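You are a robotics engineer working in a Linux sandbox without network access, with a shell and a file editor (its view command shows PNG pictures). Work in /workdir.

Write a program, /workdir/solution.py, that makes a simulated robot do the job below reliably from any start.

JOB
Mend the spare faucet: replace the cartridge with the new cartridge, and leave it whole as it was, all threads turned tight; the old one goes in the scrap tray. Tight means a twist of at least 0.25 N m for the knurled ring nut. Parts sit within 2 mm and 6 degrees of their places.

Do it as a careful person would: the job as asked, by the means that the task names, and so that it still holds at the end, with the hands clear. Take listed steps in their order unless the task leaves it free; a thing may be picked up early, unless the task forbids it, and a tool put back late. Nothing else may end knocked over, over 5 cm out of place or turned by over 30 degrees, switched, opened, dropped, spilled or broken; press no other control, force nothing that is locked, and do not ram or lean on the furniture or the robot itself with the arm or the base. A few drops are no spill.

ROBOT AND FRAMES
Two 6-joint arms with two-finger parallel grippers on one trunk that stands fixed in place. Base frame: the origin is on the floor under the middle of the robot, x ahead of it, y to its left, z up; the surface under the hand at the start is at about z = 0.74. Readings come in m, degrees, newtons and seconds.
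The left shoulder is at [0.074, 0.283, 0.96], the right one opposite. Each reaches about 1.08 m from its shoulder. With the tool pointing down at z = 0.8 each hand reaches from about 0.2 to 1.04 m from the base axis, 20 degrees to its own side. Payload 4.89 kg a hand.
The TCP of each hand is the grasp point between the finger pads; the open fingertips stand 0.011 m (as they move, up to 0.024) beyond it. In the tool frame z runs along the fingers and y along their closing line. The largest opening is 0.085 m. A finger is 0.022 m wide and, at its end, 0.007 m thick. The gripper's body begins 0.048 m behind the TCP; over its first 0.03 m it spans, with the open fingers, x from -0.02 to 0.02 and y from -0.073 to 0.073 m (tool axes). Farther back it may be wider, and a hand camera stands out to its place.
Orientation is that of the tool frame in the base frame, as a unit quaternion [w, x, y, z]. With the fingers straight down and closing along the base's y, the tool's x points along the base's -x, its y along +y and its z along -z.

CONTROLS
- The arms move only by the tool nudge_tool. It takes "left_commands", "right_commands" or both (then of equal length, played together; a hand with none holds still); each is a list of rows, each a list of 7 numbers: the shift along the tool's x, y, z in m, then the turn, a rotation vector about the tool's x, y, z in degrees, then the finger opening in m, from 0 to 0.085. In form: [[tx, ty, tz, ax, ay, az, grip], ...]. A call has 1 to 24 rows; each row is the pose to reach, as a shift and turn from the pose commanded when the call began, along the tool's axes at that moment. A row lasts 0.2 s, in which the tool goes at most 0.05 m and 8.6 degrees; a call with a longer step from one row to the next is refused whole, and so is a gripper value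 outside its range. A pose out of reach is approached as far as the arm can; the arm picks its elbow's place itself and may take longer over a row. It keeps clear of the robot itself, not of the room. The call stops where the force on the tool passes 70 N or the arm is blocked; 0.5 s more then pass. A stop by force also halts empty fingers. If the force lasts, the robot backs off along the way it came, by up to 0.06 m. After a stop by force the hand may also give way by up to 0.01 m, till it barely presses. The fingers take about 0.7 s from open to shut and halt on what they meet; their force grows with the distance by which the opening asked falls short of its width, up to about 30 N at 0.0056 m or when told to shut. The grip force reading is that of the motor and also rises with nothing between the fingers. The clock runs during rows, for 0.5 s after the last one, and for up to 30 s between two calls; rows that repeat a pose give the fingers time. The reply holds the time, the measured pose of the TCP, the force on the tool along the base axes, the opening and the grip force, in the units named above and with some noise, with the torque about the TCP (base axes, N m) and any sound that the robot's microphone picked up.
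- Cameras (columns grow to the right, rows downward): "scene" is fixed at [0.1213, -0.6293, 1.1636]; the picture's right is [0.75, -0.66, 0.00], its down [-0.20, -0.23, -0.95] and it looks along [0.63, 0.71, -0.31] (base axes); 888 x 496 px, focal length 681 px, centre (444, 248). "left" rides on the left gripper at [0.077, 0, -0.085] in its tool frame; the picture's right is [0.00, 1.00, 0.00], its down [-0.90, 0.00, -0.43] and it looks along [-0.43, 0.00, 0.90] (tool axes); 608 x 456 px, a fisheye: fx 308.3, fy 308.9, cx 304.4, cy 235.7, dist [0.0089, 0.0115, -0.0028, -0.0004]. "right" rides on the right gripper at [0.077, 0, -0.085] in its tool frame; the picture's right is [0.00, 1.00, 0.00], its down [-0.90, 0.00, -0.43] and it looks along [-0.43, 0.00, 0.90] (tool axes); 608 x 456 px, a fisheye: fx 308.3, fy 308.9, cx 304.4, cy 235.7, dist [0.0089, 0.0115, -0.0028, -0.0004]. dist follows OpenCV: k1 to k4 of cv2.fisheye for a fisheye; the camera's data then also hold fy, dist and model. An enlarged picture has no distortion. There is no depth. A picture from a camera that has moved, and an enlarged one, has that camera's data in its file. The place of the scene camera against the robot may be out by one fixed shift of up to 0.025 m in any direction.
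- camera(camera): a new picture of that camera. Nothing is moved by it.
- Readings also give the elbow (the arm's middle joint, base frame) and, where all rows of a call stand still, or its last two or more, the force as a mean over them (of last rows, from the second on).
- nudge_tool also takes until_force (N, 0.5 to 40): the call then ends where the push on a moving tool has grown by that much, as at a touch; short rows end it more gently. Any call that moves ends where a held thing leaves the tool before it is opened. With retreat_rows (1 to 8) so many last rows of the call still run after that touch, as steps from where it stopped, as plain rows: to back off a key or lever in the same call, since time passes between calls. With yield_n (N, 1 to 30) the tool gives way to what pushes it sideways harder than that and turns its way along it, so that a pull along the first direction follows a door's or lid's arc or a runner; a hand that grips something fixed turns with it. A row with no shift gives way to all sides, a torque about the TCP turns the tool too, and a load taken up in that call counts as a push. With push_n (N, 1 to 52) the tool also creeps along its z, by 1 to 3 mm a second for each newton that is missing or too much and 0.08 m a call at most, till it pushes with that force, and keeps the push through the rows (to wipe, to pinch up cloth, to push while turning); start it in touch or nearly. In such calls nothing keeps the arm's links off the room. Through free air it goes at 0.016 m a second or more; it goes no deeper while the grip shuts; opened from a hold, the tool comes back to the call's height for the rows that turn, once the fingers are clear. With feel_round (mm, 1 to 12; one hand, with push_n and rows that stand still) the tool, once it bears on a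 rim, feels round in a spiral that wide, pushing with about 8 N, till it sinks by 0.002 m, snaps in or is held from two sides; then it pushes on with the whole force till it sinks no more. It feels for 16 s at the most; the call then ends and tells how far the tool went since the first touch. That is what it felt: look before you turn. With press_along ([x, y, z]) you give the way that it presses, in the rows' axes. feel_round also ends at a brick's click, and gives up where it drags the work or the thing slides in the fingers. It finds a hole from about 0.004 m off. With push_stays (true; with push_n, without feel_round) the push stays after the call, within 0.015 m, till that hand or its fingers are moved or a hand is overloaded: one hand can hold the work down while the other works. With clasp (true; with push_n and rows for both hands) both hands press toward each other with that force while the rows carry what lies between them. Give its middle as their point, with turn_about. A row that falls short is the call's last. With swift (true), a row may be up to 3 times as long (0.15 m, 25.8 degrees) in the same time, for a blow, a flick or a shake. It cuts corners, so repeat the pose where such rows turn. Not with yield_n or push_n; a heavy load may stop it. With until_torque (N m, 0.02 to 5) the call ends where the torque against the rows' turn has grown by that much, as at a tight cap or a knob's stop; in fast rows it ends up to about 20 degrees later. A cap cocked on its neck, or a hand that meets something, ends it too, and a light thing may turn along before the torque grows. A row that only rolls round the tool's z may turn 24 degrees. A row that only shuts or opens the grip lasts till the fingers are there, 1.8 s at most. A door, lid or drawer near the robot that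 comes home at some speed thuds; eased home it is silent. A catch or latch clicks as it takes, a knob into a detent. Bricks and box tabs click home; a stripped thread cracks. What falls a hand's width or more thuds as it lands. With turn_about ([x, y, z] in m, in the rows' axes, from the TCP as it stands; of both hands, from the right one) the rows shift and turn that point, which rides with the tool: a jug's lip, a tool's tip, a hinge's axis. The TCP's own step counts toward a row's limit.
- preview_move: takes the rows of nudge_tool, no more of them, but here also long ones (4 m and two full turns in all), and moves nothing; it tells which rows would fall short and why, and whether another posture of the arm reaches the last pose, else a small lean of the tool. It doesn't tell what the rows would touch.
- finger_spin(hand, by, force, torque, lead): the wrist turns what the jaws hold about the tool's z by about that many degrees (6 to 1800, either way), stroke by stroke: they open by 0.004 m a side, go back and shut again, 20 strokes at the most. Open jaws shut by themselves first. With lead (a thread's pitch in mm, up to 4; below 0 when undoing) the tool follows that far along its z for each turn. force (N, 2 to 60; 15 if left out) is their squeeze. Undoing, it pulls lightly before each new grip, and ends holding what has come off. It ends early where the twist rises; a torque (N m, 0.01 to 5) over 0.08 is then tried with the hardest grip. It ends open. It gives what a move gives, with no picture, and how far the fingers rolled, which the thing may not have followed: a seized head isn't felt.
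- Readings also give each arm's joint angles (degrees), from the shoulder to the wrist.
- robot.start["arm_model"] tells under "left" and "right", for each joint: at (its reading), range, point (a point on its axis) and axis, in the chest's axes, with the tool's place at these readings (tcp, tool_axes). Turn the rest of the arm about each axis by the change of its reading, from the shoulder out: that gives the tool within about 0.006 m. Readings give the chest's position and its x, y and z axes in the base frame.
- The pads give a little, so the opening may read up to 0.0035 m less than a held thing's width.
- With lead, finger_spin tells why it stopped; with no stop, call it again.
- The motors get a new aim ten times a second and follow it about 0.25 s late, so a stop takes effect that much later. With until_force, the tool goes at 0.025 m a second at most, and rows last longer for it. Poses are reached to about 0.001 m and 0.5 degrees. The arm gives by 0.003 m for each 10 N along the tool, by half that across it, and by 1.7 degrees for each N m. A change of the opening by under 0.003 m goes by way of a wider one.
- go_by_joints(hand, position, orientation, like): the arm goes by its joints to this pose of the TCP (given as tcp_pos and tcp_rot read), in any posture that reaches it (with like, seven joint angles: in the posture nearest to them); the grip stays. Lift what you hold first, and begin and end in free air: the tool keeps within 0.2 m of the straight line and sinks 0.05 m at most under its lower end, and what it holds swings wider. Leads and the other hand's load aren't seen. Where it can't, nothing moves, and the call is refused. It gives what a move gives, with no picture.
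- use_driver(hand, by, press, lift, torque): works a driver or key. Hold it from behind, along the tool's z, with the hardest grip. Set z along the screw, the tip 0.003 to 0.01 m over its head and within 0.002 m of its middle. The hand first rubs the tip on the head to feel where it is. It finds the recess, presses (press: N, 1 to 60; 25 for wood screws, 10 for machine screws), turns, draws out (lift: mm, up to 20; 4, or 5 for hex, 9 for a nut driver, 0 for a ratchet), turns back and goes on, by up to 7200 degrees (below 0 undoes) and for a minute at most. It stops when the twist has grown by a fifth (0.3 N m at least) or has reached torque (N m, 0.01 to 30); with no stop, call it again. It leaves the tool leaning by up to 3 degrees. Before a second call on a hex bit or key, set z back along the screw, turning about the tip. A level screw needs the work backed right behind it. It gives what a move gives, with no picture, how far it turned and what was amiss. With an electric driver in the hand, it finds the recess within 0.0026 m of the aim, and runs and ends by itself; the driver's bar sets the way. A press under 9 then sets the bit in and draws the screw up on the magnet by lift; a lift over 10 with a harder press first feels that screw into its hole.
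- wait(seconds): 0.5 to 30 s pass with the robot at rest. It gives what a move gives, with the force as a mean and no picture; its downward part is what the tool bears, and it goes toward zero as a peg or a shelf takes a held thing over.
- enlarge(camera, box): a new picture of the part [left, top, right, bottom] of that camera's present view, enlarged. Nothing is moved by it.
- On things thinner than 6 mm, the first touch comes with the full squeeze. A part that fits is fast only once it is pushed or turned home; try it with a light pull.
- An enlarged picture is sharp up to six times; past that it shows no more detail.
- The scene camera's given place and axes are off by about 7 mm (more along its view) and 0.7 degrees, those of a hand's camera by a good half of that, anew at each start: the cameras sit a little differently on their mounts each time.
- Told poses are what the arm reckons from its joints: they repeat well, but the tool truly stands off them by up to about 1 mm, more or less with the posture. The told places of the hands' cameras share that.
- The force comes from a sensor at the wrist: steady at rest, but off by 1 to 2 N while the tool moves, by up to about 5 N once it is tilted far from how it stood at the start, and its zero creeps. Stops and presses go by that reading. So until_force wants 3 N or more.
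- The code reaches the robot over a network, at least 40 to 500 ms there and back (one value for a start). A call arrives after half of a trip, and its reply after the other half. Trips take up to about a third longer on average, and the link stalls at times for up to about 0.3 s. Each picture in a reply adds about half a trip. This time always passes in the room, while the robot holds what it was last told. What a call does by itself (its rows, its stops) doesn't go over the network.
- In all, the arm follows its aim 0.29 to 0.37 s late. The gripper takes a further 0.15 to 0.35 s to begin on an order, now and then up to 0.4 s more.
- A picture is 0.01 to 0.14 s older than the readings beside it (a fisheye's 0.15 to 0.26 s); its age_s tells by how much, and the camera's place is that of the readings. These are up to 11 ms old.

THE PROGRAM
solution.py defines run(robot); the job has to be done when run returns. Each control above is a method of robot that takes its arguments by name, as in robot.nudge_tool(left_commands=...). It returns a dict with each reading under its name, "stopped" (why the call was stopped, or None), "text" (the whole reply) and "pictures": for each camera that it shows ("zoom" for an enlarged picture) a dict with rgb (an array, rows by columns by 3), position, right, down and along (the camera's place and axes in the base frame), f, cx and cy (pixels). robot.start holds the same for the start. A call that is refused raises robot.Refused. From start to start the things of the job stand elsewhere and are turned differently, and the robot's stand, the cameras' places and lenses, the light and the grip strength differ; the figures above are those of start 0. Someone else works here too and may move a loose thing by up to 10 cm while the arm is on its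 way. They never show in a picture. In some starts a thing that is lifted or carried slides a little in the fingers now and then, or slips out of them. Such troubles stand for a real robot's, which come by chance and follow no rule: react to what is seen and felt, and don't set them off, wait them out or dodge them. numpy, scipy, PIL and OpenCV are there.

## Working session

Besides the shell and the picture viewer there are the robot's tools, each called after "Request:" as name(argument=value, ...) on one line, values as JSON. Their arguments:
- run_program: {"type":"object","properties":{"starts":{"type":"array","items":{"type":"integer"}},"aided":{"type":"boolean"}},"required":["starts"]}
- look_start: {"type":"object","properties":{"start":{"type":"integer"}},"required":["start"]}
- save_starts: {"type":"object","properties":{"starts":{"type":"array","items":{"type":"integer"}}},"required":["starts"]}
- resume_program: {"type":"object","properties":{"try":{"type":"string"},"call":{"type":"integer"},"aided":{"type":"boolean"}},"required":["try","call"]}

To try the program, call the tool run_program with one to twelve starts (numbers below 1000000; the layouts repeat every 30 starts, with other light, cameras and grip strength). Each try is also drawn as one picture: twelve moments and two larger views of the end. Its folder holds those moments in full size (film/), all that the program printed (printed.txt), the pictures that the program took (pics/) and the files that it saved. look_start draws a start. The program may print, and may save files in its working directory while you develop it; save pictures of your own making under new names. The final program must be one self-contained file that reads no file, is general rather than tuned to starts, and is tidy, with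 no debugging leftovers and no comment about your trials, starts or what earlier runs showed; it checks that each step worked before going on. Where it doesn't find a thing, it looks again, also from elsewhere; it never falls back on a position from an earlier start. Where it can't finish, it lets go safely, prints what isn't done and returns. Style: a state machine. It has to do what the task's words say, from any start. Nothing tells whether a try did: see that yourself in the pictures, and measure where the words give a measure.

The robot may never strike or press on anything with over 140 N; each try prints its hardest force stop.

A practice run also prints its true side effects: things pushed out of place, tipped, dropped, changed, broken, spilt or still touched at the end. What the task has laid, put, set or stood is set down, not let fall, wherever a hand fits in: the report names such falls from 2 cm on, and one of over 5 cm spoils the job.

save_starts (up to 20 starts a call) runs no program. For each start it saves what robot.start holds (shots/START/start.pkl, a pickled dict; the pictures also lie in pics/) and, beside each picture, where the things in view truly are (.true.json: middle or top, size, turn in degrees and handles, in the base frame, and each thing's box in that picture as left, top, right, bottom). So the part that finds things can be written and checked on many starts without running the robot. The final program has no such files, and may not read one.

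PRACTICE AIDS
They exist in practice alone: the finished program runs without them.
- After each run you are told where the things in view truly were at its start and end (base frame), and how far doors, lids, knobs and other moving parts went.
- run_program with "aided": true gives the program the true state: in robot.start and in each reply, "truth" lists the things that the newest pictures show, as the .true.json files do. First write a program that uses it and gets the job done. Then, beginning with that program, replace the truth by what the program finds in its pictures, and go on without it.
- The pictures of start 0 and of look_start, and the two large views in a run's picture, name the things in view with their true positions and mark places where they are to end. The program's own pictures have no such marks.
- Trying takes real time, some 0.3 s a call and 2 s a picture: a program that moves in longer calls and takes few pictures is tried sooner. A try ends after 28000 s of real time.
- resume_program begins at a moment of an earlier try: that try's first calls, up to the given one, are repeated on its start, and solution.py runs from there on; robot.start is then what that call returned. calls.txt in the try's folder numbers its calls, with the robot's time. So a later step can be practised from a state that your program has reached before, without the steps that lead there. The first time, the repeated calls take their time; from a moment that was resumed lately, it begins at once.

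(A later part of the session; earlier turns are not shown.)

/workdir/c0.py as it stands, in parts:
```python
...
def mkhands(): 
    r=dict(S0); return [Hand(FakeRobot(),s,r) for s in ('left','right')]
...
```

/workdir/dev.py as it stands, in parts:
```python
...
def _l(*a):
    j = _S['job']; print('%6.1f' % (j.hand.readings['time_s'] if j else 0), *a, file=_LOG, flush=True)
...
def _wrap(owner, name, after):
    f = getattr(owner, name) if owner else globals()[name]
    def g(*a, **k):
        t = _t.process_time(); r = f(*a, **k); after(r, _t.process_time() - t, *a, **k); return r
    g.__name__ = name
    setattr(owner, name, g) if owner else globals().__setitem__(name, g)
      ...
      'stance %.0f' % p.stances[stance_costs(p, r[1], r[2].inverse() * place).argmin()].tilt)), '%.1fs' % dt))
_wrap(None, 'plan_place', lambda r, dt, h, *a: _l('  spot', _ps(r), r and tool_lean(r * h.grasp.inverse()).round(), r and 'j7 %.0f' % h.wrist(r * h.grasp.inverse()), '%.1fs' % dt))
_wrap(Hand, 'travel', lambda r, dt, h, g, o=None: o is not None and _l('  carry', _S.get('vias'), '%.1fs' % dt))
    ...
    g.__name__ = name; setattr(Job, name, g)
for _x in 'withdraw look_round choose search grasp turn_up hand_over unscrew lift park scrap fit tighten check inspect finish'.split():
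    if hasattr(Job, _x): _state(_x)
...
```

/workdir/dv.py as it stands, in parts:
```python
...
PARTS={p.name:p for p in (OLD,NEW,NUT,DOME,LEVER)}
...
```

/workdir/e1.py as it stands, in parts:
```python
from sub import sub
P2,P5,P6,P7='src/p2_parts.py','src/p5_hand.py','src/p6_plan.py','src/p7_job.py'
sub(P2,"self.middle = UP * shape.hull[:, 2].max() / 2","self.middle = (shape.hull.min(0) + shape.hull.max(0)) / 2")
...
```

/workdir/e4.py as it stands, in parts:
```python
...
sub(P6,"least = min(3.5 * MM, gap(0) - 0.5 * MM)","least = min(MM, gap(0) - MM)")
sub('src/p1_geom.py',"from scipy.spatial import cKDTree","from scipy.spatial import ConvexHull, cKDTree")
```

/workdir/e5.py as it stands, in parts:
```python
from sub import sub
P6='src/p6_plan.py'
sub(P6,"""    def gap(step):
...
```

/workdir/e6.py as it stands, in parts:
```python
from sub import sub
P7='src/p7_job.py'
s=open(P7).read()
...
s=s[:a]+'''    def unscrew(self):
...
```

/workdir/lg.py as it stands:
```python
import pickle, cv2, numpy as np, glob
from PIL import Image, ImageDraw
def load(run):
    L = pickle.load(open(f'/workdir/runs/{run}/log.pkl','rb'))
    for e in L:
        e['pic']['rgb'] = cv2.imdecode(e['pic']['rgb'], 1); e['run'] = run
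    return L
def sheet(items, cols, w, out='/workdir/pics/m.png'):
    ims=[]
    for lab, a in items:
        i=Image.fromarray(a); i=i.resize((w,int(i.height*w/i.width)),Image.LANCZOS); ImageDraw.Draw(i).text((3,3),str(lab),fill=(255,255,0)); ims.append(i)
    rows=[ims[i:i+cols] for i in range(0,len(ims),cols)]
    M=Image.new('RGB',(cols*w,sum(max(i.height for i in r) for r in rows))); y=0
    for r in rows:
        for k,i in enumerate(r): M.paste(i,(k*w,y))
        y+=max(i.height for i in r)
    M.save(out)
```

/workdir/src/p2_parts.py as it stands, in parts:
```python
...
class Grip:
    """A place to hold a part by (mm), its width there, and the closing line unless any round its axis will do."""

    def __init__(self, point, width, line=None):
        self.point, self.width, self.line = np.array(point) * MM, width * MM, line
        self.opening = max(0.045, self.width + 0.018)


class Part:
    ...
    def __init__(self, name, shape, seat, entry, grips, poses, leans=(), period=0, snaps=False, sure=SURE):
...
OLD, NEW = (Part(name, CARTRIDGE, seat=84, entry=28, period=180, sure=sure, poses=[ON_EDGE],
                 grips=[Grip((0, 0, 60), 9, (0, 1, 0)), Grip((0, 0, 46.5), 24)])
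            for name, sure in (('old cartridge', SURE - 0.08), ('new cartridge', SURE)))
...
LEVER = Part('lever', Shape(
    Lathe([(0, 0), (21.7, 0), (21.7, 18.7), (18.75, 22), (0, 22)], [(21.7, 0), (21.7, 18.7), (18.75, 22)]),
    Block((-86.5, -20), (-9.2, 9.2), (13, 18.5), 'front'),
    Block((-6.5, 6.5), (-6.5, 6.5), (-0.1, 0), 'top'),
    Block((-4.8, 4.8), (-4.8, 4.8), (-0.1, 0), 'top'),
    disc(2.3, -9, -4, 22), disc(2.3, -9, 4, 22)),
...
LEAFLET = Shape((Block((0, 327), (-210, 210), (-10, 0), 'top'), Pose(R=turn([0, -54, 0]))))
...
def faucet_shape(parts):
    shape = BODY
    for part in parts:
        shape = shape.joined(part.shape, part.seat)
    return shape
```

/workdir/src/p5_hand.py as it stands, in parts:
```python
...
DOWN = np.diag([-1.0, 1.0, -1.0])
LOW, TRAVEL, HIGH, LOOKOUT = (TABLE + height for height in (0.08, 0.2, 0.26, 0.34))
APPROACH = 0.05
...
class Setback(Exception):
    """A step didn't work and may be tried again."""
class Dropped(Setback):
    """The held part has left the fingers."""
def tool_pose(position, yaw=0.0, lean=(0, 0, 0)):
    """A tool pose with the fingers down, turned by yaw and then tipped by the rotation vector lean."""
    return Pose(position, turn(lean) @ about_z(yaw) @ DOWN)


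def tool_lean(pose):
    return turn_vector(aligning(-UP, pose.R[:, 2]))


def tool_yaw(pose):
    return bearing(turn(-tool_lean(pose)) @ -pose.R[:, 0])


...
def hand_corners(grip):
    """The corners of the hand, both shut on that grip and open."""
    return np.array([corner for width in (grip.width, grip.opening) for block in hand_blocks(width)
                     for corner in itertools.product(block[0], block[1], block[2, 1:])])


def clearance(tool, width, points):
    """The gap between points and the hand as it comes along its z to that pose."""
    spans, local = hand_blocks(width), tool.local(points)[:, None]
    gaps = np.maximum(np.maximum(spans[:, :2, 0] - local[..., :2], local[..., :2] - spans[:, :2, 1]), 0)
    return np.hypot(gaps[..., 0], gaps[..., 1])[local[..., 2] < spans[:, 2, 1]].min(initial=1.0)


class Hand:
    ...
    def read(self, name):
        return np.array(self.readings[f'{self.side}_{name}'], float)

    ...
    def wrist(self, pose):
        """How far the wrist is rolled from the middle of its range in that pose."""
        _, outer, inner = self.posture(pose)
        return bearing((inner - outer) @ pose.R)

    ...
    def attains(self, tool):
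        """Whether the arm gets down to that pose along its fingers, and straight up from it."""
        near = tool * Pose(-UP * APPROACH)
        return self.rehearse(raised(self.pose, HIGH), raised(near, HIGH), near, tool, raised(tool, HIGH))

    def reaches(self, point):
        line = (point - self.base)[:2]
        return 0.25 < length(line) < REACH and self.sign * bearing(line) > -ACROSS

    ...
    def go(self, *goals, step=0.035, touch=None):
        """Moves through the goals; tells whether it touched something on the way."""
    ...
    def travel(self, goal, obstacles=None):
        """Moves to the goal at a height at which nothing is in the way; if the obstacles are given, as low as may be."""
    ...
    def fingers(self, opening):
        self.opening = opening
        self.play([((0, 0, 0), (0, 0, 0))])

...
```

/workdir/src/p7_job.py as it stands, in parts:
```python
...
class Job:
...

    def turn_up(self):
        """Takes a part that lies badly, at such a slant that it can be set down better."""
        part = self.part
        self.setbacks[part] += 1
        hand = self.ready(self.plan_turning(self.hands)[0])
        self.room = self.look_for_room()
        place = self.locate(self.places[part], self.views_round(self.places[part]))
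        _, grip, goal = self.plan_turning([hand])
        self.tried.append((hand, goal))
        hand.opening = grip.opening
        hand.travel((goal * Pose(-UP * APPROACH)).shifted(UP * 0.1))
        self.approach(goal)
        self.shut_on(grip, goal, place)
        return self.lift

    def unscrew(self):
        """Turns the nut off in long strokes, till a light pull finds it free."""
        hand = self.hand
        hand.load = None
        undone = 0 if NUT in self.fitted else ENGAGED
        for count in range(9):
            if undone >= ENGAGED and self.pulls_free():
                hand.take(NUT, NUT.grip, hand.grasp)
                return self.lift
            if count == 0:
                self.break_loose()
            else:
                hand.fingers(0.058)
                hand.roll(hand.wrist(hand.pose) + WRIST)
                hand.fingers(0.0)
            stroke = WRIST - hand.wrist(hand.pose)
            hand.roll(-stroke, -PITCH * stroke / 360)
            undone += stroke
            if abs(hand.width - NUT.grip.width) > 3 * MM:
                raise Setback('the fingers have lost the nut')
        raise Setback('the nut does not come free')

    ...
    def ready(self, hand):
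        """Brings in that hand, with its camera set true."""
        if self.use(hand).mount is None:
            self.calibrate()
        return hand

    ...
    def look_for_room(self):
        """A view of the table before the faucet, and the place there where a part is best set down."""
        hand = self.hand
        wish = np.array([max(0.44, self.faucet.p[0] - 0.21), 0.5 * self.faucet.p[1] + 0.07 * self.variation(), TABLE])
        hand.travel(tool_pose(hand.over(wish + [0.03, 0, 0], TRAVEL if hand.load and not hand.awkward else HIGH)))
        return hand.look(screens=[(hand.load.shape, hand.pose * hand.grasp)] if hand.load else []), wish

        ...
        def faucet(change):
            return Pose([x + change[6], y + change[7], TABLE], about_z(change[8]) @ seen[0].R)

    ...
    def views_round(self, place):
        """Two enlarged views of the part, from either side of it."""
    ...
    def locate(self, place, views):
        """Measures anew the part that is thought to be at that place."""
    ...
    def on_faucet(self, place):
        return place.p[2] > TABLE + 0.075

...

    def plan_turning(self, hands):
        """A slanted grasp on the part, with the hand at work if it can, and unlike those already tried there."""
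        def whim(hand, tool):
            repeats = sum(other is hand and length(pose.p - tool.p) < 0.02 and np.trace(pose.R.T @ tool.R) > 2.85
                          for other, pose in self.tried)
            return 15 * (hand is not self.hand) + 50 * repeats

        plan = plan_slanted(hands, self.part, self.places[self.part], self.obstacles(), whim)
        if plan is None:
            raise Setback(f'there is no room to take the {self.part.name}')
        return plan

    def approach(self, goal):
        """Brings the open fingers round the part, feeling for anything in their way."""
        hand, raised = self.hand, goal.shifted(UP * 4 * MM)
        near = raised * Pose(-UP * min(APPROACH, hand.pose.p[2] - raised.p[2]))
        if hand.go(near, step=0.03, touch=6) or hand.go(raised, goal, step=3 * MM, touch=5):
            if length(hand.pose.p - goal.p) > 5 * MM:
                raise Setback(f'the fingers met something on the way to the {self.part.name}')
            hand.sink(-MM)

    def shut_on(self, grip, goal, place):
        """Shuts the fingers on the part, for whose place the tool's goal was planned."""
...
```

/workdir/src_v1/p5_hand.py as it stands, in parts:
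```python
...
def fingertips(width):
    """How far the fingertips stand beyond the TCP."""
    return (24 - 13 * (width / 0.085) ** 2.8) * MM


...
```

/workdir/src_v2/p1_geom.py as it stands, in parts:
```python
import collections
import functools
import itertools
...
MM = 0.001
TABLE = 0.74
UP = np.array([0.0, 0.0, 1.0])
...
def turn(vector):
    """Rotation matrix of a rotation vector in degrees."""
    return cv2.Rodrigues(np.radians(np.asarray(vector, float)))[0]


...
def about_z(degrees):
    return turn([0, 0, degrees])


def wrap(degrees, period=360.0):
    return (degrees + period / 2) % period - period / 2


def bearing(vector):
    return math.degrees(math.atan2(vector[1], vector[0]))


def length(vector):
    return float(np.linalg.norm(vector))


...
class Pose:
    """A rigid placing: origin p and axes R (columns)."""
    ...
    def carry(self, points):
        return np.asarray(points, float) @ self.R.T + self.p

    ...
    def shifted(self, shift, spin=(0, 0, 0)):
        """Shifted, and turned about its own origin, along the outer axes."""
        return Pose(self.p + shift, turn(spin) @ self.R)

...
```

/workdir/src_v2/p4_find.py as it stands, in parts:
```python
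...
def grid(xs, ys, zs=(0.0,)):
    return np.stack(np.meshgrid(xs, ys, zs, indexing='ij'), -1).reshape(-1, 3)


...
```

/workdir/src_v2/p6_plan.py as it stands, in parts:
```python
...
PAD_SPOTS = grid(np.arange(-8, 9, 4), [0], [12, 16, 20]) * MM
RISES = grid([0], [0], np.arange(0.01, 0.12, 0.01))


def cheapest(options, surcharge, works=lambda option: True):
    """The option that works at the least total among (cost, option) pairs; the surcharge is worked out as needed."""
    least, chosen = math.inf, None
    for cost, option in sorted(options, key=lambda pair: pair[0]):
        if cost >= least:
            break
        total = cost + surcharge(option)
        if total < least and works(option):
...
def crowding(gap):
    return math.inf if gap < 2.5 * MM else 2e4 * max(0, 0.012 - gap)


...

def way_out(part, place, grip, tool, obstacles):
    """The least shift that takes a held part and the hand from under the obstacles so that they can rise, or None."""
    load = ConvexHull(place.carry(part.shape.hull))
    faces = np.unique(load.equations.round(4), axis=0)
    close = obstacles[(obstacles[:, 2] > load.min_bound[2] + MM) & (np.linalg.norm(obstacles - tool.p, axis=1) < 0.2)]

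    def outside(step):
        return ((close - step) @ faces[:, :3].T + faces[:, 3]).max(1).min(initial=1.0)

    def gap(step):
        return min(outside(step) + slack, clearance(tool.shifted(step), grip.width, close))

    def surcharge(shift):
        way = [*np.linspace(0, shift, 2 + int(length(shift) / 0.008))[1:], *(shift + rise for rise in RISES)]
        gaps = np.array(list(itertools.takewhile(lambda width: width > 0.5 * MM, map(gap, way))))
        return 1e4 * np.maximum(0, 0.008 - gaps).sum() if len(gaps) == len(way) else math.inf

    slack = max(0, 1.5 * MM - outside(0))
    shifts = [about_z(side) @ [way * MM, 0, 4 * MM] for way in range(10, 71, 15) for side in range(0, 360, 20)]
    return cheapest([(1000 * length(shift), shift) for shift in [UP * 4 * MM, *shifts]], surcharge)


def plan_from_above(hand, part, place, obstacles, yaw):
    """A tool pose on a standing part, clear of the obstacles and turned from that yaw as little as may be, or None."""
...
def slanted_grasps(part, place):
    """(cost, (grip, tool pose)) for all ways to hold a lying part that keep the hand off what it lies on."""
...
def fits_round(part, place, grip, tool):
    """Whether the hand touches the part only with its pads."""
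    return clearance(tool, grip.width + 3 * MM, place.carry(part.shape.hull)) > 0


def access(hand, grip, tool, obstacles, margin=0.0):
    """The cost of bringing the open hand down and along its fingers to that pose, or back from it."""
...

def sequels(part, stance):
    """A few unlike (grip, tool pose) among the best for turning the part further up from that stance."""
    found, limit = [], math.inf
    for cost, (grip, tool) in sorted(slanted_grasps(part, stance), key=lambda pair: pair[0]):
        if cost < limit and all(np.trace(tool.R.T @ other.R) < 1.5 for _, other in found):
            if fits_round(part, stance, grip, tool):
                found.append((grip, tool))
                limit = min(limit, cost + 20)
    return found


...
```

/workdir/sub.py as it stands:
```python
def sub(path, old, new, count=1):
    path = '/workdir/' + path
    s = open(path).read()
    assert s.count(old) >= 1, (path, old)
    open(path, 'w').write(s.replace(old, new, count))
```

```bash
cd /workdir && python3 - <<'E'
from sub import sub
sub('src/p6_plan.py', '''def way_out(part, place, grip, tool, obstacles):
    """The least shift that takes a held part and the hand from under the obstacles so that they can rise, or None."""
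    load = ConvexHull(place.carry(part.shape.hull))
    faces = np.unique(load.equations.round(4), axis=0)
    close = obstacles[(obstacles[:, 2] > load.min_bound[2] + MM) & (np.linalg.norm(obstacles - tool.p, axis=1) < 0.2)]

    def outside(step):
        return ((close - step) @ faces[:, :3].T + faces[:, 3]).max(1).min(initial=1.0)

    def gap(step):
        return min(outside(step) + slack, clearance(tool.shifted(step), grip.width, close))

    def surcharge(shift):
        way = [*np.linspace(0, shift, 2 + int(length(shift) / 0.008))[1:], *(shift + rise for rise in RISES)]
        gaps = np.array(list(itertools.takewhile(lambda width: width > 0.5 * MM, map(gap, way))))
        return 1e4 * np.maximum(0, 0.008 - gaps).sum() if len(gaps) == len(way) else math.inf

    slack = max(0, 1.5 * MM - outside(0))
    shifts''', '''def surroundings(part, place, obstacles):
    """The near obstacles that rise above the part's foot, and a function for its gap to them when it is shifted."""
    load = ConvexHull(place.carry(part.shape.hull))
    faces = np.unique(load.equations.round(4), axis=0)
    close = obstacles[(obstacles[:, 2] > load.min_bound[2] + MM) & (np.linalg.norm(obstacles - place.p, axis=1) < 0.25)]

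    def outside(step):
        return ((close - step) @ faces[:, :3].T + faces[:, 3]).max(1).min(initial=1.0)

    slack = max(0, 1.5 * MM - outside(0))
    return close, lambda step: outside(step) + slack


def steps_of(shift):
    return np.linspace(0, shift, 2 + int(length(shift) / 0.008))[1:]


def way_out(part, place, grip, tool, obstacles):
    """The least shift that takes a held part and the hand from under the obstacles so that they can rise, or None."""
    close, part_gap = surroundings(part, place, obstacles)

    def gap(step):
        return min(part_gap(step), clearance(tool.shifted(step), grip.width, close))

    def surcharge(shift):
        way = [*steps_of(shift), *(shift + rise for rise in RISES)]
        gaps = np.array(list(itertools.takewhile(lambda width: width > 0.5 * MM, map(gap, way))))
        return 1e4 * np.maximum(0, 0.008 - gaps).sum() if len(gaps) == len(way) else math.inf

    shifts''')
sub('src/p6_plan.py', '''def sequels(part, stance):''', '''def shoves(part, place, obstacles):
    """(cost, (tool pose, stroke)) for the ways to push a part toward the open with the fingertips."""
    hull = place.carry(part.shape.hull)
    close, part_gap = surroundings(part, place, obstacles)
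    around, rolls = cKDTree(close * [1, 1, 0]), place.R[:, 2] * (place.tilt % 180 > 45 and not part.period)
    for way in (about_z(side)[:, 0] for side in range(0, 360, 15)):
        strokes = [way * far for far in (0.025, 0.04, 0.06) if min(map(part_gap, steps_of(way * far))) > -4 * MM]
        costs = [3e3 * np.maximum(0, 0.04 - around.query((hull + stroke) * [1, 1, 0])[0]).max() + 300 * length(stroke)
                 + 40 * length(np.cross(rolls, way)) for stroke in strokes]
        for yaw, pitch, rise in itertools.product(range(0, 360, 30), range(-40, 41, 20), (4 * MM, 16 * MM)):
            axes = about_z(yaw) @ DOWN @ turn([0, pitch, 0])
            height = hull[:, 2].min() + rise - (hand_corners(TIPS) @ axes[2]).min()
            middle = Pose([*(hull.mean(0) - axes[:, 2] * 0.02)[:2], height], axes)
            tools = (middle.shifted(-way * back) for back in np.arange(0.012, 0.07, 0.003) if strokes)
            tool = next((tool for tool in tools if clearance(tool, TIPS.opening, hull) > 4 * MM), None)
            if tool and clearance(tool.shifted(way * 0.015), TIPS.opening, hull) == 0:
                yield from ((cost + (pitch / 10) ** 2 + 1000 * rise, (tool, stroke.copy()))
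                            for cost, stroke in zip(costs, strokes))


def plan_shove(hands, part, place, obstacles, whim):
    """The (hand, stroke, tool pose) that best frees a part which the fingers cannot get round, or None."""
    def surcharge(plan):
        hand, stroke, tool = plan
        return access(hand, TIPS, tool, obstacles) + crowding(
            min(clearance(tool.shifted(step), TIPS.opening, obstacles) for step in steps_of(stroke)))

    options = [(cost + whim(hand, tool), (hand, stroke, tool))
               for cost, (tool, stroke) in shoves(part, place, obstacles) for hand in hands]
    return cheapest(options, surcharge, lambda plan: len(hands) > 1 or plan[0].attains(plan[2]))


def sequels(part, stance):''')
sub('src/p6_plan.py', "RISES = grid", "TIPS = Grip((0, 0, 0), 2, opening=2)\nRISES = grid")
sub('src/p2_parts.py', '''    def __init__(self, point, width, line=None):
        self.point, self.width, self.line = np.array(point) * MM, width * MM, line
        self.opening = max(0.045, self.width + 0.018)''', '''    def __init__(self, point, width, line=None, opening=None):
        self.point, self.width, self.line = np.array(point) * MM, width * MM, line
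        self.opening = (opening or max(45, width + 18)) * MM''')
E
cat > c3.py <<'E'
exec(open('/workdir/c0.py').read())
hands=mkhands()
def quick(part,place,ob):
    if place.tilt<35 and any(plan_from_above(h,part,place,ob,0) for h in hands if h.reaches(place.p)): return True
    o=[(c,(g,t)) for c,(g,t) in slanted_grasps(part,place)]; np.random.default_rng(0).shuffle(o)
    for c,(g,t) in o[:1000]:
        if fits_round(part,place,g,t) and any(access(h,g,t,ob)<math.inf for h in hands) and way_out(part,place,g,t,ob) is not None: return True
C=[c for k in sys.argv[1].split(',') for c in pickle.load(open('cov%s.pkl'%k,'rb')) if c[4] is None]
for name,fa,fitted,loc,g,on in C:
    part,fa,loc=PARTS[name],Pose(*fa),Pose(*loc)
    ob=np.vstack([fa.carry(faucet_shape([PARTS[n] for n in fitted]).hull),Pose([0.9,0,TABLE]).carry(LEAFLET.hull)])
    place=fa*loc; s=''; t=time.time()
    for k in range(3):
        plan=plan_shove(hands,part,place,ob,lambda h,t:0)
        if not plan: s+=' NOPLAN'; break
        h,stroke,tool=plan
        s+=' [%s lean%.0f %s %.0fs]'%(h.side[0],length(tool_lean(tool)),(stroke@fa.R*1000)[:2].round(),time.time()-t)
        place=place.shifted(stroke*(1-0.005/length(stroke)))
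        if quick(part,place,ob): s+=' ok'; break
    else: s+=' STUCK'
    print(name,'t%.0f'%loc.tilt,(loc.carry(part.middle)*1000).round(),s,flush=True)
E
(OMP_NUM_THREADS=1 timeout 570 python3 c3.py 3,1 > o1.txt 2>&1 &  OMP_NUM_THREADS=1 timeout 570 python3 c3.py 4,2 > o2.txt 2>&1; wait); cat o1.txt o2.txt | sort
```

```text
lever t180 [ 1. 65. 23.]  [l lean20 [-59.   8.] 160s] ok
lever t90 [-55. -47.  29.]  [r lean20 [25. -3.] 182s] ok
new cartridge t90 [-139.   21.   17.]  [l lean40 [-16.  58.] 46s] ok
new cartridge t90 [-68. -44.  29.]  [l lean40 [ 45. -40.] 110s] ok
```

```bash
cd /workdir && python3 - <<'E'
s=open('src/p6_plan.py').read()
a=s.index('def shoves('); b=s.index('def sequels(')
s=s[:a]+'''def behind(hull, way):
    """(cost, tool pose) for the ways to set the fingertips low behind a part that is to be pushed that way."""
    for yaw, pitch, rise in itertools.product(range(0, 360, 30), range(-40, 41, 20), (4 * MM, 16 * MM)):
        axes = about_z(yaw) @ DOWN @ turn([0, pitch, 0])
        height = hull[:, 2].min() + rise - (hand_corners(TIPS) @ axes[2]).min()
        middle = Pose([*(hull.mean(0) - 0.02 * axes[:, 2])[:2], height], axes)
        tools = [Pose(middle.p - way * back, axes) for back in np.arange(0.012, 0.07, 0.003)]
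        first = bisect.bisect(tools, False, key=lambda tool: clearance(tool, TIPS.opening, hull) > 4 * MM)
        if 0 < first < len(tools):
            yield (pitch / 10) ** 2 + 1000 * rise, tools[first]


def shoves(part, place, obstacles):
    """(cost, (stroke, tool pose)) for the ways to push a part toward the open without rolling it needlessly."""
    hull = place.carry(part.shape.hull)
    close, part_gap = surroundings(part, place, obstacles)
    around, axle = cKDTree(close * [1, 1, 0]), place.R[:, 2] * (45 < place.tilt < 135 and not part.period)
    for way in (about_z(side)[:, 0] for side in range(0, 360, 15)):
        steps = list(itertools.takewhile(lambda step: part_gap(step) > -4 * MM, np.outer(np.arange(7) * 0.01, way)))
        costs = [3e3 * max(0, 0.04 - around.query((hull + step) * [1, 1, 0])[0].min()) + 300 * length(step)
                 + 40 * length(np.cross(axle, way)) for step in steps]
        for strain, tool in behind(hull, way) if len(steps) > 3 else []:
            for cost, step in zip(costs, steps):
                strain += crowding(clearance(Pose(tool.p + step, tool.R), TIPS.opening, close)) / 3
                if strain == math.inf:
                    break
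                if length(step) > 0.025:
                    yield cost + strain, (step, tool)


def plan_shove(hands, part, place, obstacles, whim):
    """The (hand, stroke, tool pose) that best frees a part which the fingers cannot get round, or None."""
    options = [(cost + whim(hand, tool), (hand, stroke, tool))
               for cost, (stroke, tool) in shoves(part, place, obstacles) for hand in hands]
    return cheapest(options, lambda plan: access(plan[0], TIPS, plan[2], obstacles),
                    lambda plan: len(hands) > 1 or plan[0].attains(plan[2]))


'''+s[b:]
open('src/p6_plan.py','w').write(s)
from sub import sub
sub('src/p1_geom.py','import collections\n','import bisect\nimport collections\n')
E
python3 --version
(OMP_NUM_THREADS=1 timeout 570 python3 c3.py 3,1 > o1.txt 2>&1 &  OMP_NUM_THREADS=1 timeout 570 python3 c3.py 4,2 > o2.txt 2>&1; wait); cat o1.txt o2.txt | sort
```

```text
Python 3.13.15
dome t180 [ 30. -45.  28.]  [l lean20 [-21. -21.] 5s] ok
dome t90 [-72.  38.  38.]  [l lean20 [30. -3.] 2s] [l lean20 [-27. -12.] 13s] [l lean20 [-27. -12.] 26s] STUCK
dome t90 [-76.  34.  38.]  [l lean20 [30. -4.] 2s] [l lean40 [30.  4.] 15s] [l lean40 [-28. -12.] 30s] STUCK
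lever t0 [ 44. -19.  23.]  [r lean40 [33. 22.] 3s] [r lean20 [ 6. 29.] 16s] ok
lever t0 [-10. -46.  23.]  [r lean40 [-52. -29.] 2s] [r lean20 [ 26. -15.] 15s] ok
lever t0 [-24. -41.  23.]  [l lean20 [30. -2.] 4s] [l lean20 [29.  6.] 16s] [l lean40 [-16. -48.] 31s] ok
lever t0 [-38. -62.  23.]  [l lean20 [ 28. -12.] 6s] ok
lever t0 [-76. -17.  23.]  [r lean40 [-8. 29.] 4s] ok
lever t0 [-78.  59.  23.]  [l lean20 [-47.  17.] 6s] ok
lever t180 [ 1. 65. 23.]  [l lean20 [-59.   8.] 4s] ok
lever t180 [ 12. -44.  23.]  [r lean40 [ 56. -21.] 2s] ok
lever t180 [-23. -38.  23.]  [r lean20 [-28.  12.] 4s] [r lean20 [-28.  12.] 12s] [l lean20 [-28.  12.] 20s] STUCK
lever t180 [-30.  36.  23.]  [l lean20 [-23. -19.] 4s] [l lean20 [-23. -19.] 11s] [l lean40 [-11. -28.] 18s] STUCK
lever t180 [-42.  50.  23.]  [r lean40 [48. 36.] 3s] ok
lever t180 [-52. -38.  23.]  [r lean40 [ 51. -31.] 5s] [r lean20 [ 14. -26.] 18s] ok
lever t180 [-63.  49.  23.]  [l lean20 [-46.  19.] 5s] ok
lever t180 [-68. -26.  23.]  [l lean20 [-19.  23.] 3s] [l lean40 [-5. 30.] 9s] [l lean40 [-11. -28.] 17s] ok
lever t90 [ -9. -50.  29.]  [r lean20 [ 44. -24.] 5s] [r lean20 [-58. -17.] 22s] ok
lever t90 [ 21. -45.  29.]  [r lean40 [-39.  -9.] 3s] [l lean20 [ 57. -17.] 13s] ok
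lever t90 [ 38. -17.  29.]  [r lean20 [ -0. -60.] 4s] ok
lever t90 [-30. -27.  29.]  [r lean20 [-22.  21.] 4s] [r lean20 [-22.  21.] 13s] [r lean40 [-16.  26.] 24s] ok
lever t90 [-32. -41.  29.]  [l lean40 [-30.  -2.] 4s] [l lean40 [ 49. -10.] 21s] ok
lever t90 [-33.  54.  29.]  [l lean20 [-38.  13.] 4s] [l lean20 [23. 19.] 20s] ok
lever t90 [-44.  58.  29.]  [l lean20 [-29.   9.] 8s] [l lean0 [-29.  -6.] 26s] ok
lever t90 [-45. -59.  29.]  [r lean20 [ 48. -15.] 6s] ok
lever t90 [-55. -47.  29.]  [l lean20 [-12.  28.] 3s] [r lean20 [-18.  24.] 12s] [l lean40 [ 18. -24.] 23s] STUCK
lever t90 [-74.  65.  29.]  [l lean20 [-39.   8.] 6s] ok
lever t90 [-77.  46.  29.]  [l lean20 [-59.  11.] 5s] ok
lever t90 [-83.  17.  29.]  [l lean40 [-26. -15.] 2s] ok
new cartridge t90 [ -7. -45.  29.]  [r lean40 [-57. -20.] 3s] ok
new cartridge t90 [ 17. -62.  29.]  [r lean20 [-23. -20.] 4s] ok
new cartridge t90 [ 28. -58.  29.]  [l lean20 [-15. -26.] 7s] [l lean0 [29. -8.] 22s] ok
new cartridge t90 [-104.   21.   17.]  [l lean40 [-56. -21.] 2s] ok
new cartridge t90 [-104.  -34.   17.]  [l lean40 [-60.  -7.] 3s] ok
new cartridge t90 [-110.  -28.   17.]  [l lean0 [ 3. 30.] 3s] [l lean40 [ 3. 30.] 8s] [l lean40 [-11. -28.] 13s] STUCK
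new cartridge t90 [-114.  -20.   17.]  [r lean40 [-60.   6.] 3s] ok
new cartridge t90 [-115.   13.   17.]  [l lean20 [ -5. -30.] 3s] [l lean20 [-10.  28.] 8s] ok
new cartridge t90 [-118.   32.   17.]  [l lean40 [-60.   6.] 3s] ok
new cartridge t90 [-119.   12.   17.]  [l lean40 [12. 28.] 3s] ok
new cartridge t90 [-122.   -2.   17.]  [r lean40 [-4. 30.] 3s] [l lean40 [-59.  -9.] 10s] ok
new cartridge t90 [-129.   54.   17.]  [l lean20 [-33.  23.] 5s] ok
new cartridge t90 [-132.    8.   17.]  [l lean40 [-11. -59.] 4s] ok
new cartridge t90 [-138.  -57.   17.]  [l lean0 [-30.   0.] 6s] ok
new cartridge t90 [-139.   21.   17.]  [l lean40 [-16.  58.] 5s] ok
new cartridge t90 [-16.  43.  29.]  [l lean20 [58. 13.] 2s] ok
new cartridge t90 [-17. -63.  29.]  [r lean20 [ 58. -16.] 6s] ok
new cartridge t90 [-3. 63. 29.]  [l lean0 [-48.  15.] 6s] ok
new cartridge t90 [-41.  38.  29.]  [l lean0 [-23. -19.] 2s] [l lean20 [ -3. -30.] 8s] [l lean40 [11. 28.] 14s] STUCK
new cartridge t90 [-56.  22.  29.]  [l lean20 [-19. -23.] 2s] [l lean40 [-12. -27.] 7s] [l lean20 [19. 23.] 13s] STUCK
new cartridge t90 [-63.  46.  29.]  [r lean40 [29.  9.] 3s] [l lean20 [-30.  -2.] 9s] ok
new cartridge t90 [-68.  26.  29.]  [l lean20 [-20. -22.] 2s] [l lean40 [-14. -27.] 8s] [l lean20 [25. 16.] 13s] STUCK
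new cartridge t90 [-68. -44.  29.]  [l lean20 [ 45. -23.] 4s] ok
new cartridge t90 [-73.  36.  29.]  [l lean20 [-30.  -5.] 3s] [l lean40 [36. 17.] 9s] [l lean40 [54. 26.] 15s] ok
new cartridge t90 [-79. -11.  29.]  [r lean40 [-23.  20.] 3s] [l lean20 [ 10. -28.] 8s] [r lean20 [-17.  25.] 13s] STUCK
new cartridge t90 [-81. -21.  29.]  [l lean0 [21. 21.] 3s] [r lean40 [-0. 30.] 9s] [l lean20 [ -7. -29.] 14s] STUCK
new cartridge t90 [44. 43. 29.]  [l lean20 [40. -1.] 4s] ok
ring nut t0 [-48. -19.  21.]  [l lean20 [-2. 30.] 2s] [l lean40 [-13. -27.] 14s] [r lean40 [-17.  25.] 25s] STUCK
ring nut t0 [-57.  -2.  21.]  NOPLAN
ring nut t180 [-51.  16.  21.]  [r lean40 [  4. -30.] 2s] [r lean40 [-4. 30.] 23s] [r lean40 [  4. -30.] 41s] STUCK
ring nut t180 [-58.  -8.  21.]  [r lean40 [-13.  27.] 2s] [r lean40 [ 13. -27.] 16s] [r lean40 [-13.  27.] 31s] STUCK
ring nut t180 [-58. -12.  21.]  [l lean40 [-9. 29.] 2s] ok
ring nut t180 [-63.  -4.  21.]  NOPLAN
ring nut t180 [-70.  -1.  21.]  NOPLAN
ring nut t90 [-52.  45.  36.]  [l lean20 [-30.  -3.] 2s] [l lean40 [37. 15.] 13s] ok
ring nut t90 [-76.  34.  36.]  [r lean40 [29.  8.] 2s] [l lean20 [-29.  -8.] 13s] [r lean40 [29.  8.] 24s] STUCK
```

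```bash
cd /workdir && python3 - <<'E'
exec(open('dv.py').read())
for p in (-60,60):
    axes=DOWN@turn([0,p,0]); C=hand_corners(TIPS); print(p,C[(C@axes[2]).argmin()])
from sub import sub
sub('src/p6_plan.py', "range(0, 360, 30), range(-40, 41, 20), (4 * MM, 16 * MM))", "range(0, 360, 30), range(-40, 61, 20), (4 * MM, 16 * MM))")
sub('src/p6_plan.py', '''        costs = [3e3 * max(0, 0.04 - around.query((hull + step) * [1, 1, 0])[0].min()) + 300 * length(step)
                 + 40 * length(np.cross(axle, way)) for step in steps]''', '''        costs = [1e4 * np.maximum(0, 0.06 - around.query((hull + step) * [1, 1, 0])[0]).mean() + 500 * length(step)
                 + 60 * length(np.cross(axle, way)) for step in steps]''')
sub('src/p6_plan.py', "np.outer(np.arange(7) * 0.01, way)", "np.outer(np.arange(9) * 0.01, way)")
E
```

```text
-60 [ 0.102 -0.025 -0.072]
60 [-0.0115 -0.009   0.024 ]
```

```bash
cd /workdir && (OMP_NUM_THREADS=1 timeout 570 python3 c3.py 3,1 > o1.txt 2>&1 &  OMP_NUM_THREADS=1 timeout 570 python3 c3.py 4,2 > o2.txt 2>&1; wait); cat o1.txt o2.txt | sort
```

```text
dome t180 [ 30. -45.  28.]  [l lean20 [-21. -21.] 5s] ok
dome t90 [-72.  38.  38.]  [l lean60 [73. 33.] 2s] ok
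dome t90 [-76.  34.  38.]  [l lean60 [74. 32.] 2s] ok
lever t0 [ 44. -19.  23.]  [r lean40 [-66. -45.] 4s] ok
lever t0 [-10. -46.  23.]  [r lean40 [-70. -39.] 3s] ok
lever t0 [-24. -41.  23.]  [r lean40 [80. -4.] 4s] ok
lever t0 [-38. -62.  23.]  [l lean40 [-25. -31.] 7s] ok
lever t0 [-76. -17.  23.]  [r lean40 [-13.  48.] 4s] ok
lever t0 [-78.  59.  23.]  [l lean20 [-57.  20.] 7s] ok
lever t180 [ 1. 65. 23.]  [l lean40 [65. 26.] 5s] [l lean20 [-64.  27.] 23s] ok
lever t180 [ 12. -44.  23.]  [r lean40 [ 75. -27.] 2s] ok
lever t180 [-23. -38.  23.]  [l lean20 [ 63. -49.] 5s] ok
lever t180 [-30.  36.  23.]  [l lean40 [62. 51.] 5s] [r lean0 [-19.  23.] 27s] ok
lever t180 [-42.  50.  23.]  [r lean40 [56. 42.] 4s] ok
lever t180 [-52. -38.  23.]  [r lean60 [ 41. -44.] 6s] ok
lever t180 [-63.  49.  23.]  [l lean20 [-65.  26.] 6s] ok
lever t180 [-68. -26.  23.]  [r lean60 [ 75. -29.] 4s] ok
lever t90 [ -9. -50.  29.]  [r lean20 [ 26. -14.] 6s] [r lean0 [29.  8.] 21s] [r lean0 [28. 29.] 40s] STUCK
lever t90 [ 21. -45.  29.]  [r lean40 [ 77. -23.] 4s] ok
lever t90 [ 38. -17.  29.]  [r lean20 [ -0. -80.] 5s] ok
lever t90 [-30. -27.  29.]  [r lean60 [ 35. -19.] 4s] [r lean20 [29. -7.] 20s] [r lean0 [21. 22.] 36s] STUCK
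lever t90 [-32. -41.  29.]  [l lean40 [ 78. -16.] 4s] ok
lever t90 [-33.  54.  29.]  [l lean20 [-66.  23.] 5s] ok
lever t90 [-44.  58.  29.]  [l lean20 [-48.  16.] 8s] ok
lever t90 [-45. -59.  29.]  [r lean20 [-78. -17.] 7s] ok
lever t90 [-55. -47.  29.]  [r lean40 [-79. -11.] 4s] ok
lever t90 [-74.  65.  29.]  [l lean40 [41. 28.] 8s] ok
lever t90 [-77.  46.  29.]  [l lean20 [-79.  15.] 5s] ok
lever t90 [-83.  17.  29.]  [l lean40 [-26. -15.] 2s] ok
new cartridge t90 [ -7. -45.  29.]  [l lean20 [ 79. -15.] 4s] ok
new cartridge t90 [ 17. -62.  29.]  [r lean20 [-38. -33.] 5s] ok
new cartridge t90 [ 28. -58.  29.]  [l lean20 [-10. -39.] 8s] ok
new cartridge t90 [-104.   21.   17.]  [l lean40 [-79.  14.] 3s] ok
new cartridge t90 [-104.  -34.   17.]  [l lean40 [-79.  -9.] 3s] ok
new cartridge t90 [-110.  -28.   17.]  [l lean40 [-79. -13.] 3s] ok
new cartridge t90 [-114.  -20.   17.]  [r lean40 [-80.   8.] 3s] ok
new cartridge t90 [-115.   13.   17.]  [r lean40 [-75. -27.] 3s] ok
new cartridge t90 [-118.   32.   17.]  [l lean40 [-80.   8.] 3s] ok
new cartridge t90 [-119.   12.   17.]  [r lean60 [-11.  28.] 3s] [l lean40 [-69.  10.] 11s] ok
new cartridge t90 [-122.   -2.   17.]  [r lean60 [-64.  48.] 4s] ok
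new cartridge t90 [-129.   54.   17.]  [l lean20 [-33.  23.] 7s] ok
new cartridge t90 [-132.    8.   17.]  [l lean40 [-35. -72.] 5s] ok
new cartridge t90 [-138.  -57.   17.]  [l lean20 [-35. -20.] 7s] ok
new cartridge t90 [-139.   21.   17.]  [l lean20 [-56. -57.] 6s] ok
new cartridge t90 [-16.  43.  29.]  [l lean60 [71. 37.] 3s] ok
new cartridge t90 [-17. -63.  29.]  [r lean20 [ 28. -29.] 7s] ok
new cartridge t90 [-3. 63. 29.]  [l lean0 [-67.  21.] 7s] ok
new cartridge t90 [-41.  38.  29.]  [l lean40 [73. 33.] 3s] ok
new cartridge t90 [-56.  22.  29.]  [l lean60 [75. 28.] 3s] [l lean20 [-54.  44.] 12s] ok
new cartridge t90 [-63.  46.  29.]  [r lean40 [76. 25.] 4s] ok
new cartridge t90 [-68.  26.  29.]  [l lean60 [76. 23.] 2s] [l lean20 [-71.  37.] 9s] ok
new cartridge t90 [-68. -44.  29.]  [l lean20 [-76. -25.] 4s] ok
new cartridge t90 [-73.  36.  29.]  [l lean60 [72. 34.] 4s] [l lean20 [-33.  23.] 12s] ok
new cartridge t90 [-79. -11.  29.]  [r lean40 [-28.  41.] 3s] [l lean40 [-79.  15.] 10s] ok
new cartridge t90 [-81. -21.  29.]  [r lean40 [-80.  -1.] 4s] ok
new cartridge t90 [44. 43. 29.]  [l lean20 [50. -1.] 5s] ok
ring nut t0 [-48. -19.  21.]  [l lean20 [-2. 30.] 2s] [l lean40 [-13. -27.] 15s] [r lean40 [-9. 28.] 28s] STUCK
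ring nut t0 [-57.  -2.  21.]  [r lean60 [-14.  27.] 2s] ok
ring nut t180 [-51.  16.  21.]  [r lean40 [  4. -30.] 3s] [r lean40 [-4. 30.] 22s] [r lean40 [  4. -30.] 40s] STUCK
ring nut t180 [-58.  -8.  21.]  [r lean40 [ 2. 30.] 2s] [r lean40 [  6. -29.] 14s] [r lean40 [ 2. 30.] 29s] STUCK
ring nut t180 [-58. -12.  21.]  [l lean40 [-9. 29.] 2s] ok
ring nut t180 [-63.  -4.  21.]  [l lean60 [15. 26.] 3s] [l lean40 [  0. -30.] 17s] [l lean60 [-8. 29.] 33s] ok
ring nut t180 [-70.  -1.  21.]  [l lean60 [22. 20.] 3s] [l lean40 [ -1. -30.] 17s] [l lean40 [ 1. 30.] 34s] STUCK
ring nut t90 [-52.  45.  36.]  [l lean40 [74. 29.] 3s] [l lean20 [50.  6.] 22s] ok
ring nut t90 [-76.  34.  36.]  [r lean60 [69. 41.] 3s] ok
```

```bash
cd /workdir && cat > c4.py <<'E'
exec(open('/workdir/c0.py').read())
hands=mkhands()
C=[c for k in '1234' for c in pickle.load(open('cov%s.pkl'%k,'rb')) if c[4] is None and c[0]=='ring nut']
for name,fa,fitted,loc,g,on in C:
    part,fa,loc=PARTS[name],Pose(*fa),Pose(*loc)
    if 10<loc.tilt<170: continue
    ob=np.vstack([fa.carry(faucet_shape([PARTS[n] for n in fitted]).hull),Pose([0.9,0,TABLE]).carry(LEAFLET.hull)])
    place=fa*loc; m=loc.carry(part.middle)*1000; print(m.round(), 'faucet',fa.p.round(2),round(fa.yaw))
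    B={}
    for c,(s,t) in shoves(part,place,ob):
        k=round(bearing(s@fa.R)); a=min(access(h,TIPS,t,ob) for h in hands)
        B.setdefault(k,[]).append((round(length(s)*1000),a<math.inf,round(c),round(length(tool_lean(t))),(m+s@fa.R*1000)[:2].round()))
    for k,v in sorted(B.items()): print('  ',k,max(v,key=lambda x:(x[0],x[1],-x[2])),max(v,key=lambda x:(x[1],x[0],-x[2])))
E
python3 c4.py
```

```text
[-70.  -1.  21.] faucet [0.77 0.1  0.74] -27
   -33 (30, np.True_, 653, 60, array([-45., -17.])) (30, np.True_, 653, 60, array([-45., -17.]))
   42 (30, np.True_, 607, 60, array([-48.,  20.])) (30, np.True_, 607, 60, array([-48.,  20.]))
[-51.  16.  21.] faucet [0.78 0.04 0.74] 52
   -142 (60, False, 708, 60, array([-98., -21.])) (40, np.True_, 708, 40, array([-82.,  -9.]))
   -127 (50, False, 648, 60, array([-81., -24.])) (40, True, 619, 40, array([-75., -16.]))
   -112 (40, True, 588, 40, array([-66., -21.])) (40, True, 588, 40, array([-66., -21.]))
   -97 (40, False, 601, 60, array([-56., -24.])) (30, np.True_, 559, 40, array([-54., -14.]))
   -82 (30, np.True_, 562, 40, array([-47., -14.])) (30, np.True_, 562, 40, array([-47., -14.]))
[-57.  -2.  21.] faucet [ 0.72 -0.01  0.74] 32
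   58 (30, np.True_, 622, 60, array([-41.,  23.])) (30, np.True_, 622, 60, array([-41.,  23.]))
   118 (30, np.True_, 624, 60, array([-71.,  24.])) (30, np.True_, 624, 60, array([-71.,  24.]))
[-63.  -4.  21.] faucet [0.75 0.1  0.74] -30
   60 (30, True, 593, 60, array([-48.,  22.])) (30, True, 593, 60, array([-48.,  22.]))
   75 (30, np.True_, 571, 60, array([-56.,  25.])) (30, np.True_, 571, 60, array([-56.,  25.]))
   105 (30, np.True_, 583, 60, array([-71.,  25.])) (30, np.True_, 583, 60, array([-71.,  25.]))
   120 (30, True, 613, 60, array([-78.,  22.])) (30, True, 613, 60, array([-78.,  22.]))
   135 (30, np.True_, 684, 60, array([-85.,  17.])) (30, np.True_, 684, 60, array([-85.,  17.]))
   150 (30, np.True_, 793, 60, array([-89.,  11.])) (30, np.True_, 793, 60, array([-89.,  11.]))
[-48. -19.  21.] faucet [ 0.63 -0.03  0.74] -18
   93 (40, True, 571, 40, array([-50.,  21.])) (40, True, 571, 40, array([-50.,  21.]))
   108 (40, True, 578, 40, array([-61.,  19.])) (40, True, 578, 40, array([-61.,  19.]))
   123 (50, False, 622, 60, array([-76.,  23.])) (40, np.True_, 590, 40, array([-70.,  14.]))
   138 (60, False, 671, 60, array([-93.,  21.])) (40, np.True_, 655, 40, array([-78.,   7.]))
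   153 (80, False, 825, 60, array([-120.,   17.])) (50, np.True_, 838, 40, array([-93.,   3.]))
[-58.  -8.  21.] faucet [ 0.68 -0.06  0.74] 34
   71 (30, np.True_, 564, 40, array([-48.,  20.])) (30, np.True_, 564, 40, array([-48.,  20.]))
   86 (30, True, 549, 40, array([-56.,  22.])) (30, True, 549, 40, array([-56.,  22.]))
   101 (30, True, 552, 40, array([-64.,  21.])) (30, True, 552, 40, array([-64.,  21.]))
   116 (30, True, 558, 40, array([-71.,  19.])) (30, True, 558, 40, array([-71.,  19.]))
   131 (40, np.True_, 659, 60, array([-84.,  22.])) (40, np.True_, 659, 60, array([-84.,  22.]))
   146 (40, np.True_, 786, 60, array([-91.,  15.])) (40, np.True_, 786, 60, array([-91.,  15.]))
[-58. -12.  21.] faucet [0.65 0.04 0.74] -17
   62 (30, np.True_, 587, 40, array([-44.,  15.])) (30, np.True_, 587, 40, array([-44.,  15.]))
   77 (30, True, 565, 40, array([-51.,  18.])) (30, True, 565, 40, array([-51.,  18.]))
   92 (40, False, 570, 60, array([-59.,  28.])) (30, True, 557, 40, array([-59.,  18.]))
   107 (40, False, 567, 60, array([-69.,  27.])) (30, True, 556, 40, array([-67.,  17.]))
   122 (40, False, 600, 60, array([-79.,  22.])) (30, True, 579, 40, array([-74.,  14.]))
   137 (50, False, 651, 60, array([-94.,  22.])) (30, np.True_, 623, 40, array([-80.,   9.]))
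   152 (60, False, 875, 60, array([-111.,   16.])) (30, np.True_, 788, 40, array([-84.,   2.]))
```

```bash
cd /workdir && python3 - <<'E'
from sub import sub
s=open('src/p7_job.py').read()
a=s.index('    def turn_up(self):'); b=s.index('    def unscrew(self):')
s=s[:a]+'''    def turn_up(self):
        """Takes a part that lies badly, at such a slant that it can be set down better."""
        self.setbacks[self.part] += 1
        plan = self.come_at(plan_slanted)
        if plan is None:
            return self.shove
        self.shut_on(*plan, self.places[self.part])
        return self.lift

    def shove(self):
        """Pushes a part that the fingers cannot get round toward the open, with their tips."""
        plan = self.come_at(plan_shove)
        if plan is None:
            raise Setback(f'there is no room to get at the {self.part.name}')
        tips, start = plan
        self.hand.go(start.shifted(tips.stroke), step=2 * MM, touch=4)
        self.hand.go(start, step=5 * MM)
        self.hints[self.part] = self.places.pop(self.part).p + tips.stroke
        self.examined = []
        return self.withdraw

'''+s[b:]
a=s.index('    def plan_turning(self, hands):'); b=s.index('    def approach(self, goal):')
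s=s[:a]+'''    def come_at(self, planner):
        """Brings a hand to a badly lying part as the planner sees fit; gives the (grip, tool pose), or None."""
        def whim(hand, tool):
            repeats = sum(other is hand and length(pose.p - tool.p) < 0.02 and np.trace(pose.R.T @ tool.R) > 2.85
                          for other, pose in self.tried)
            return 15 * (hand is not self.hand) + 50 * repeats

        part = self.part
        plan = planner(self.hands, part, self.places[part], self.obstacles(), whim)
        if plan:
            self.ready(plan[0])
            self.room = self.look_for_room()
            place = self.locate(self.places[part], self.views_round(self.places[part]))
            plan = planner([self.hand], part, place, self.obstacles(), whim)
        if plan is None:
            return None
        hand, grip, goal = plan
        self.tried.append((hand, goal))
        hand.opening = grip.opening
        hand.travel((goal * Pose(-UP * APPROACH)).shifted(UP * 0.1))
        self.approach(goal)
        return grip, goal

'''+s[b:]
open('src/p7_job.py','w').write(s)
sub('src/p2_parts.py', '''    def __init__(self, point, width, line=None, opening=None):
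        self.point, self.width, self.line = np.array(point) * MM, width * MM, line
        self.opening = (opening or max(45, width + 18)) * MM''','''    def __init__(self, point, width, line=None):
        self.point, self.width, self.line = np.array(point) * MM, width * MM, line
        self.opening = max(0.045, self.width + 0.018)''')
sub('src/p6_plan.py', "TIPS = Grip((0, 0, 0), 2, opening=2)\nRISES = grid([0], [0], np.arange(0.01, 0.12, 0.01))\n", '''RISES = grid([0], [0], np.arange(0.01, 0.12, 0.01))


class Shove:
    """In place of a grip: the fingers all but shut, to push a part along a stroke."""
    width = opening = 2 * MM

    def __init__(self, stroke):
        self.stroke = stroke
''')
s=open('src/p6_plan.py').read()
s=s.replace('hand_corners(TIPS)','hand_corners(Shove)').replace('TIPS.opening','Shove.opening')
s=s.replace('''    """(cost, (stroke, tool pose)) for the ways to push a part toward the open without rolling it needlessly."""''','''    """(cost, (shove, tool pose)) for the ways to push a part toward the open without rolling it needlessly."""''')
s=s.replace("yield cost + strain, (step, tool)","yield cost + strain, (Shove(step), tool)")
a=s.index('def plan_shove('); b=s.index('def sequels(')
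s=s[:a]+'''def plan_shove(hands, part, place, obstacles, whim):
    """The (hand, shove, tool pose) that best frees a part which the fingers cannot get round, or None."""
    options = [(cost + whim(hand, tool), (hand, shove, tool))
               for cost, (shove, tool) in shoves(part, place, obstacles) for hand in hands]
    return cheapest(options, lambda plan: access(*plan, obstacles),
                    lambda plan: len(hands) > 1 or plan[0].attains(plan[2]))


'''+s[b:]
open('src/p6_plan.py','w').write(s)
sub('dev.py', "_wrap(None, 'plan_place'", "_wrap(None, 'plan_shove', lambda r, dt, hs, p, place, *a: _l('  SHOVE', *([None] if not r else (r[0].side, r[1].stroke * 1000, 'p', r[2].p.round(3), 'yaw %.0f' % tool_yaw(r[2]), 'lean', tool_lean(r[2]).round(), 'j7 %.0f' % r[0].wrist(r[2]))), '%.1fs' % dt))\n_wrap(None, 'plan_place'")
sub('dev.py', "turn_up hand_over", "turn_up shove")
E
cat > x_shove.py <<'E'


def prepare(job, robot):
    seed = int(abs(robot.start['left_tcp_pos'][0] * 1e4 + robot.start['pictures']['scene']['rgb'][::50, ::50].sum())) + SALT
    rng = np.random.default_rng(seed)
    todo, forced = dict(DROPS), set()
    def hook(name):
        plain = getattr(job, name)
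        def state():
            hand, part = job.hand, job.part
            if not todo.get(part.name) or hand.awkward or (part is NEW) != (name == 'fit'):
                return plain()
            todo[part.name] -= 1
            job.setbacks[part] = 0
            side = rng.choice([-1, 1])
            x, y = rng.uniform(-0.075, -0.03), side * rng.uniform(0.04, 0.05)
            goal = job.faucet.carry([x, y, TRAVEL - TABLE])
            if hand.reaches(goal):
                hand.travel(tool_pose(goal, wrap(job.faucet.yaw + 90, 180) if part is not LEVER else job.faucet.yaw))
                if part is not LEVER:
                    hand.go(hand.pose.shifted(-UP * 0.05, job.faucet.R[:, 0] * side * -20 * (part is NEW)), touch=5, step=0.005)
            hand.load = None
            hand.fingers(hand.grip.opening)
            forced.add(part)
            raise Dropped('injected drop of the ' + part.name)
        state.__name__ = name
        setattr(job, name, state)
    for name in ('park', 'fit'):
        hook(name)
    plain_grasp = job.grasp
    def grasp():
        part = job.part
        if part in forced and part in job.places:
            forced.discard(part)
            if length((job.places[part].p - job.faucet.carry([-0.04, 0, 0]))[:2]) < 0.11 and not job.on_faucet(job.places[part]):
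                print('forced shove', part.name)
                return job.shove
        return plain_grasp()
    job.grasp = grasp
E
cat > cfg.py <<'E'
SALT = 1; DROPS = {'lever': 1, 'dome': 1, 'ring nut': 1, 'new cartridge': 2}
E
./build.sh dev.py x_shove.py cfg.py
```

```text
2075 solution.py
```

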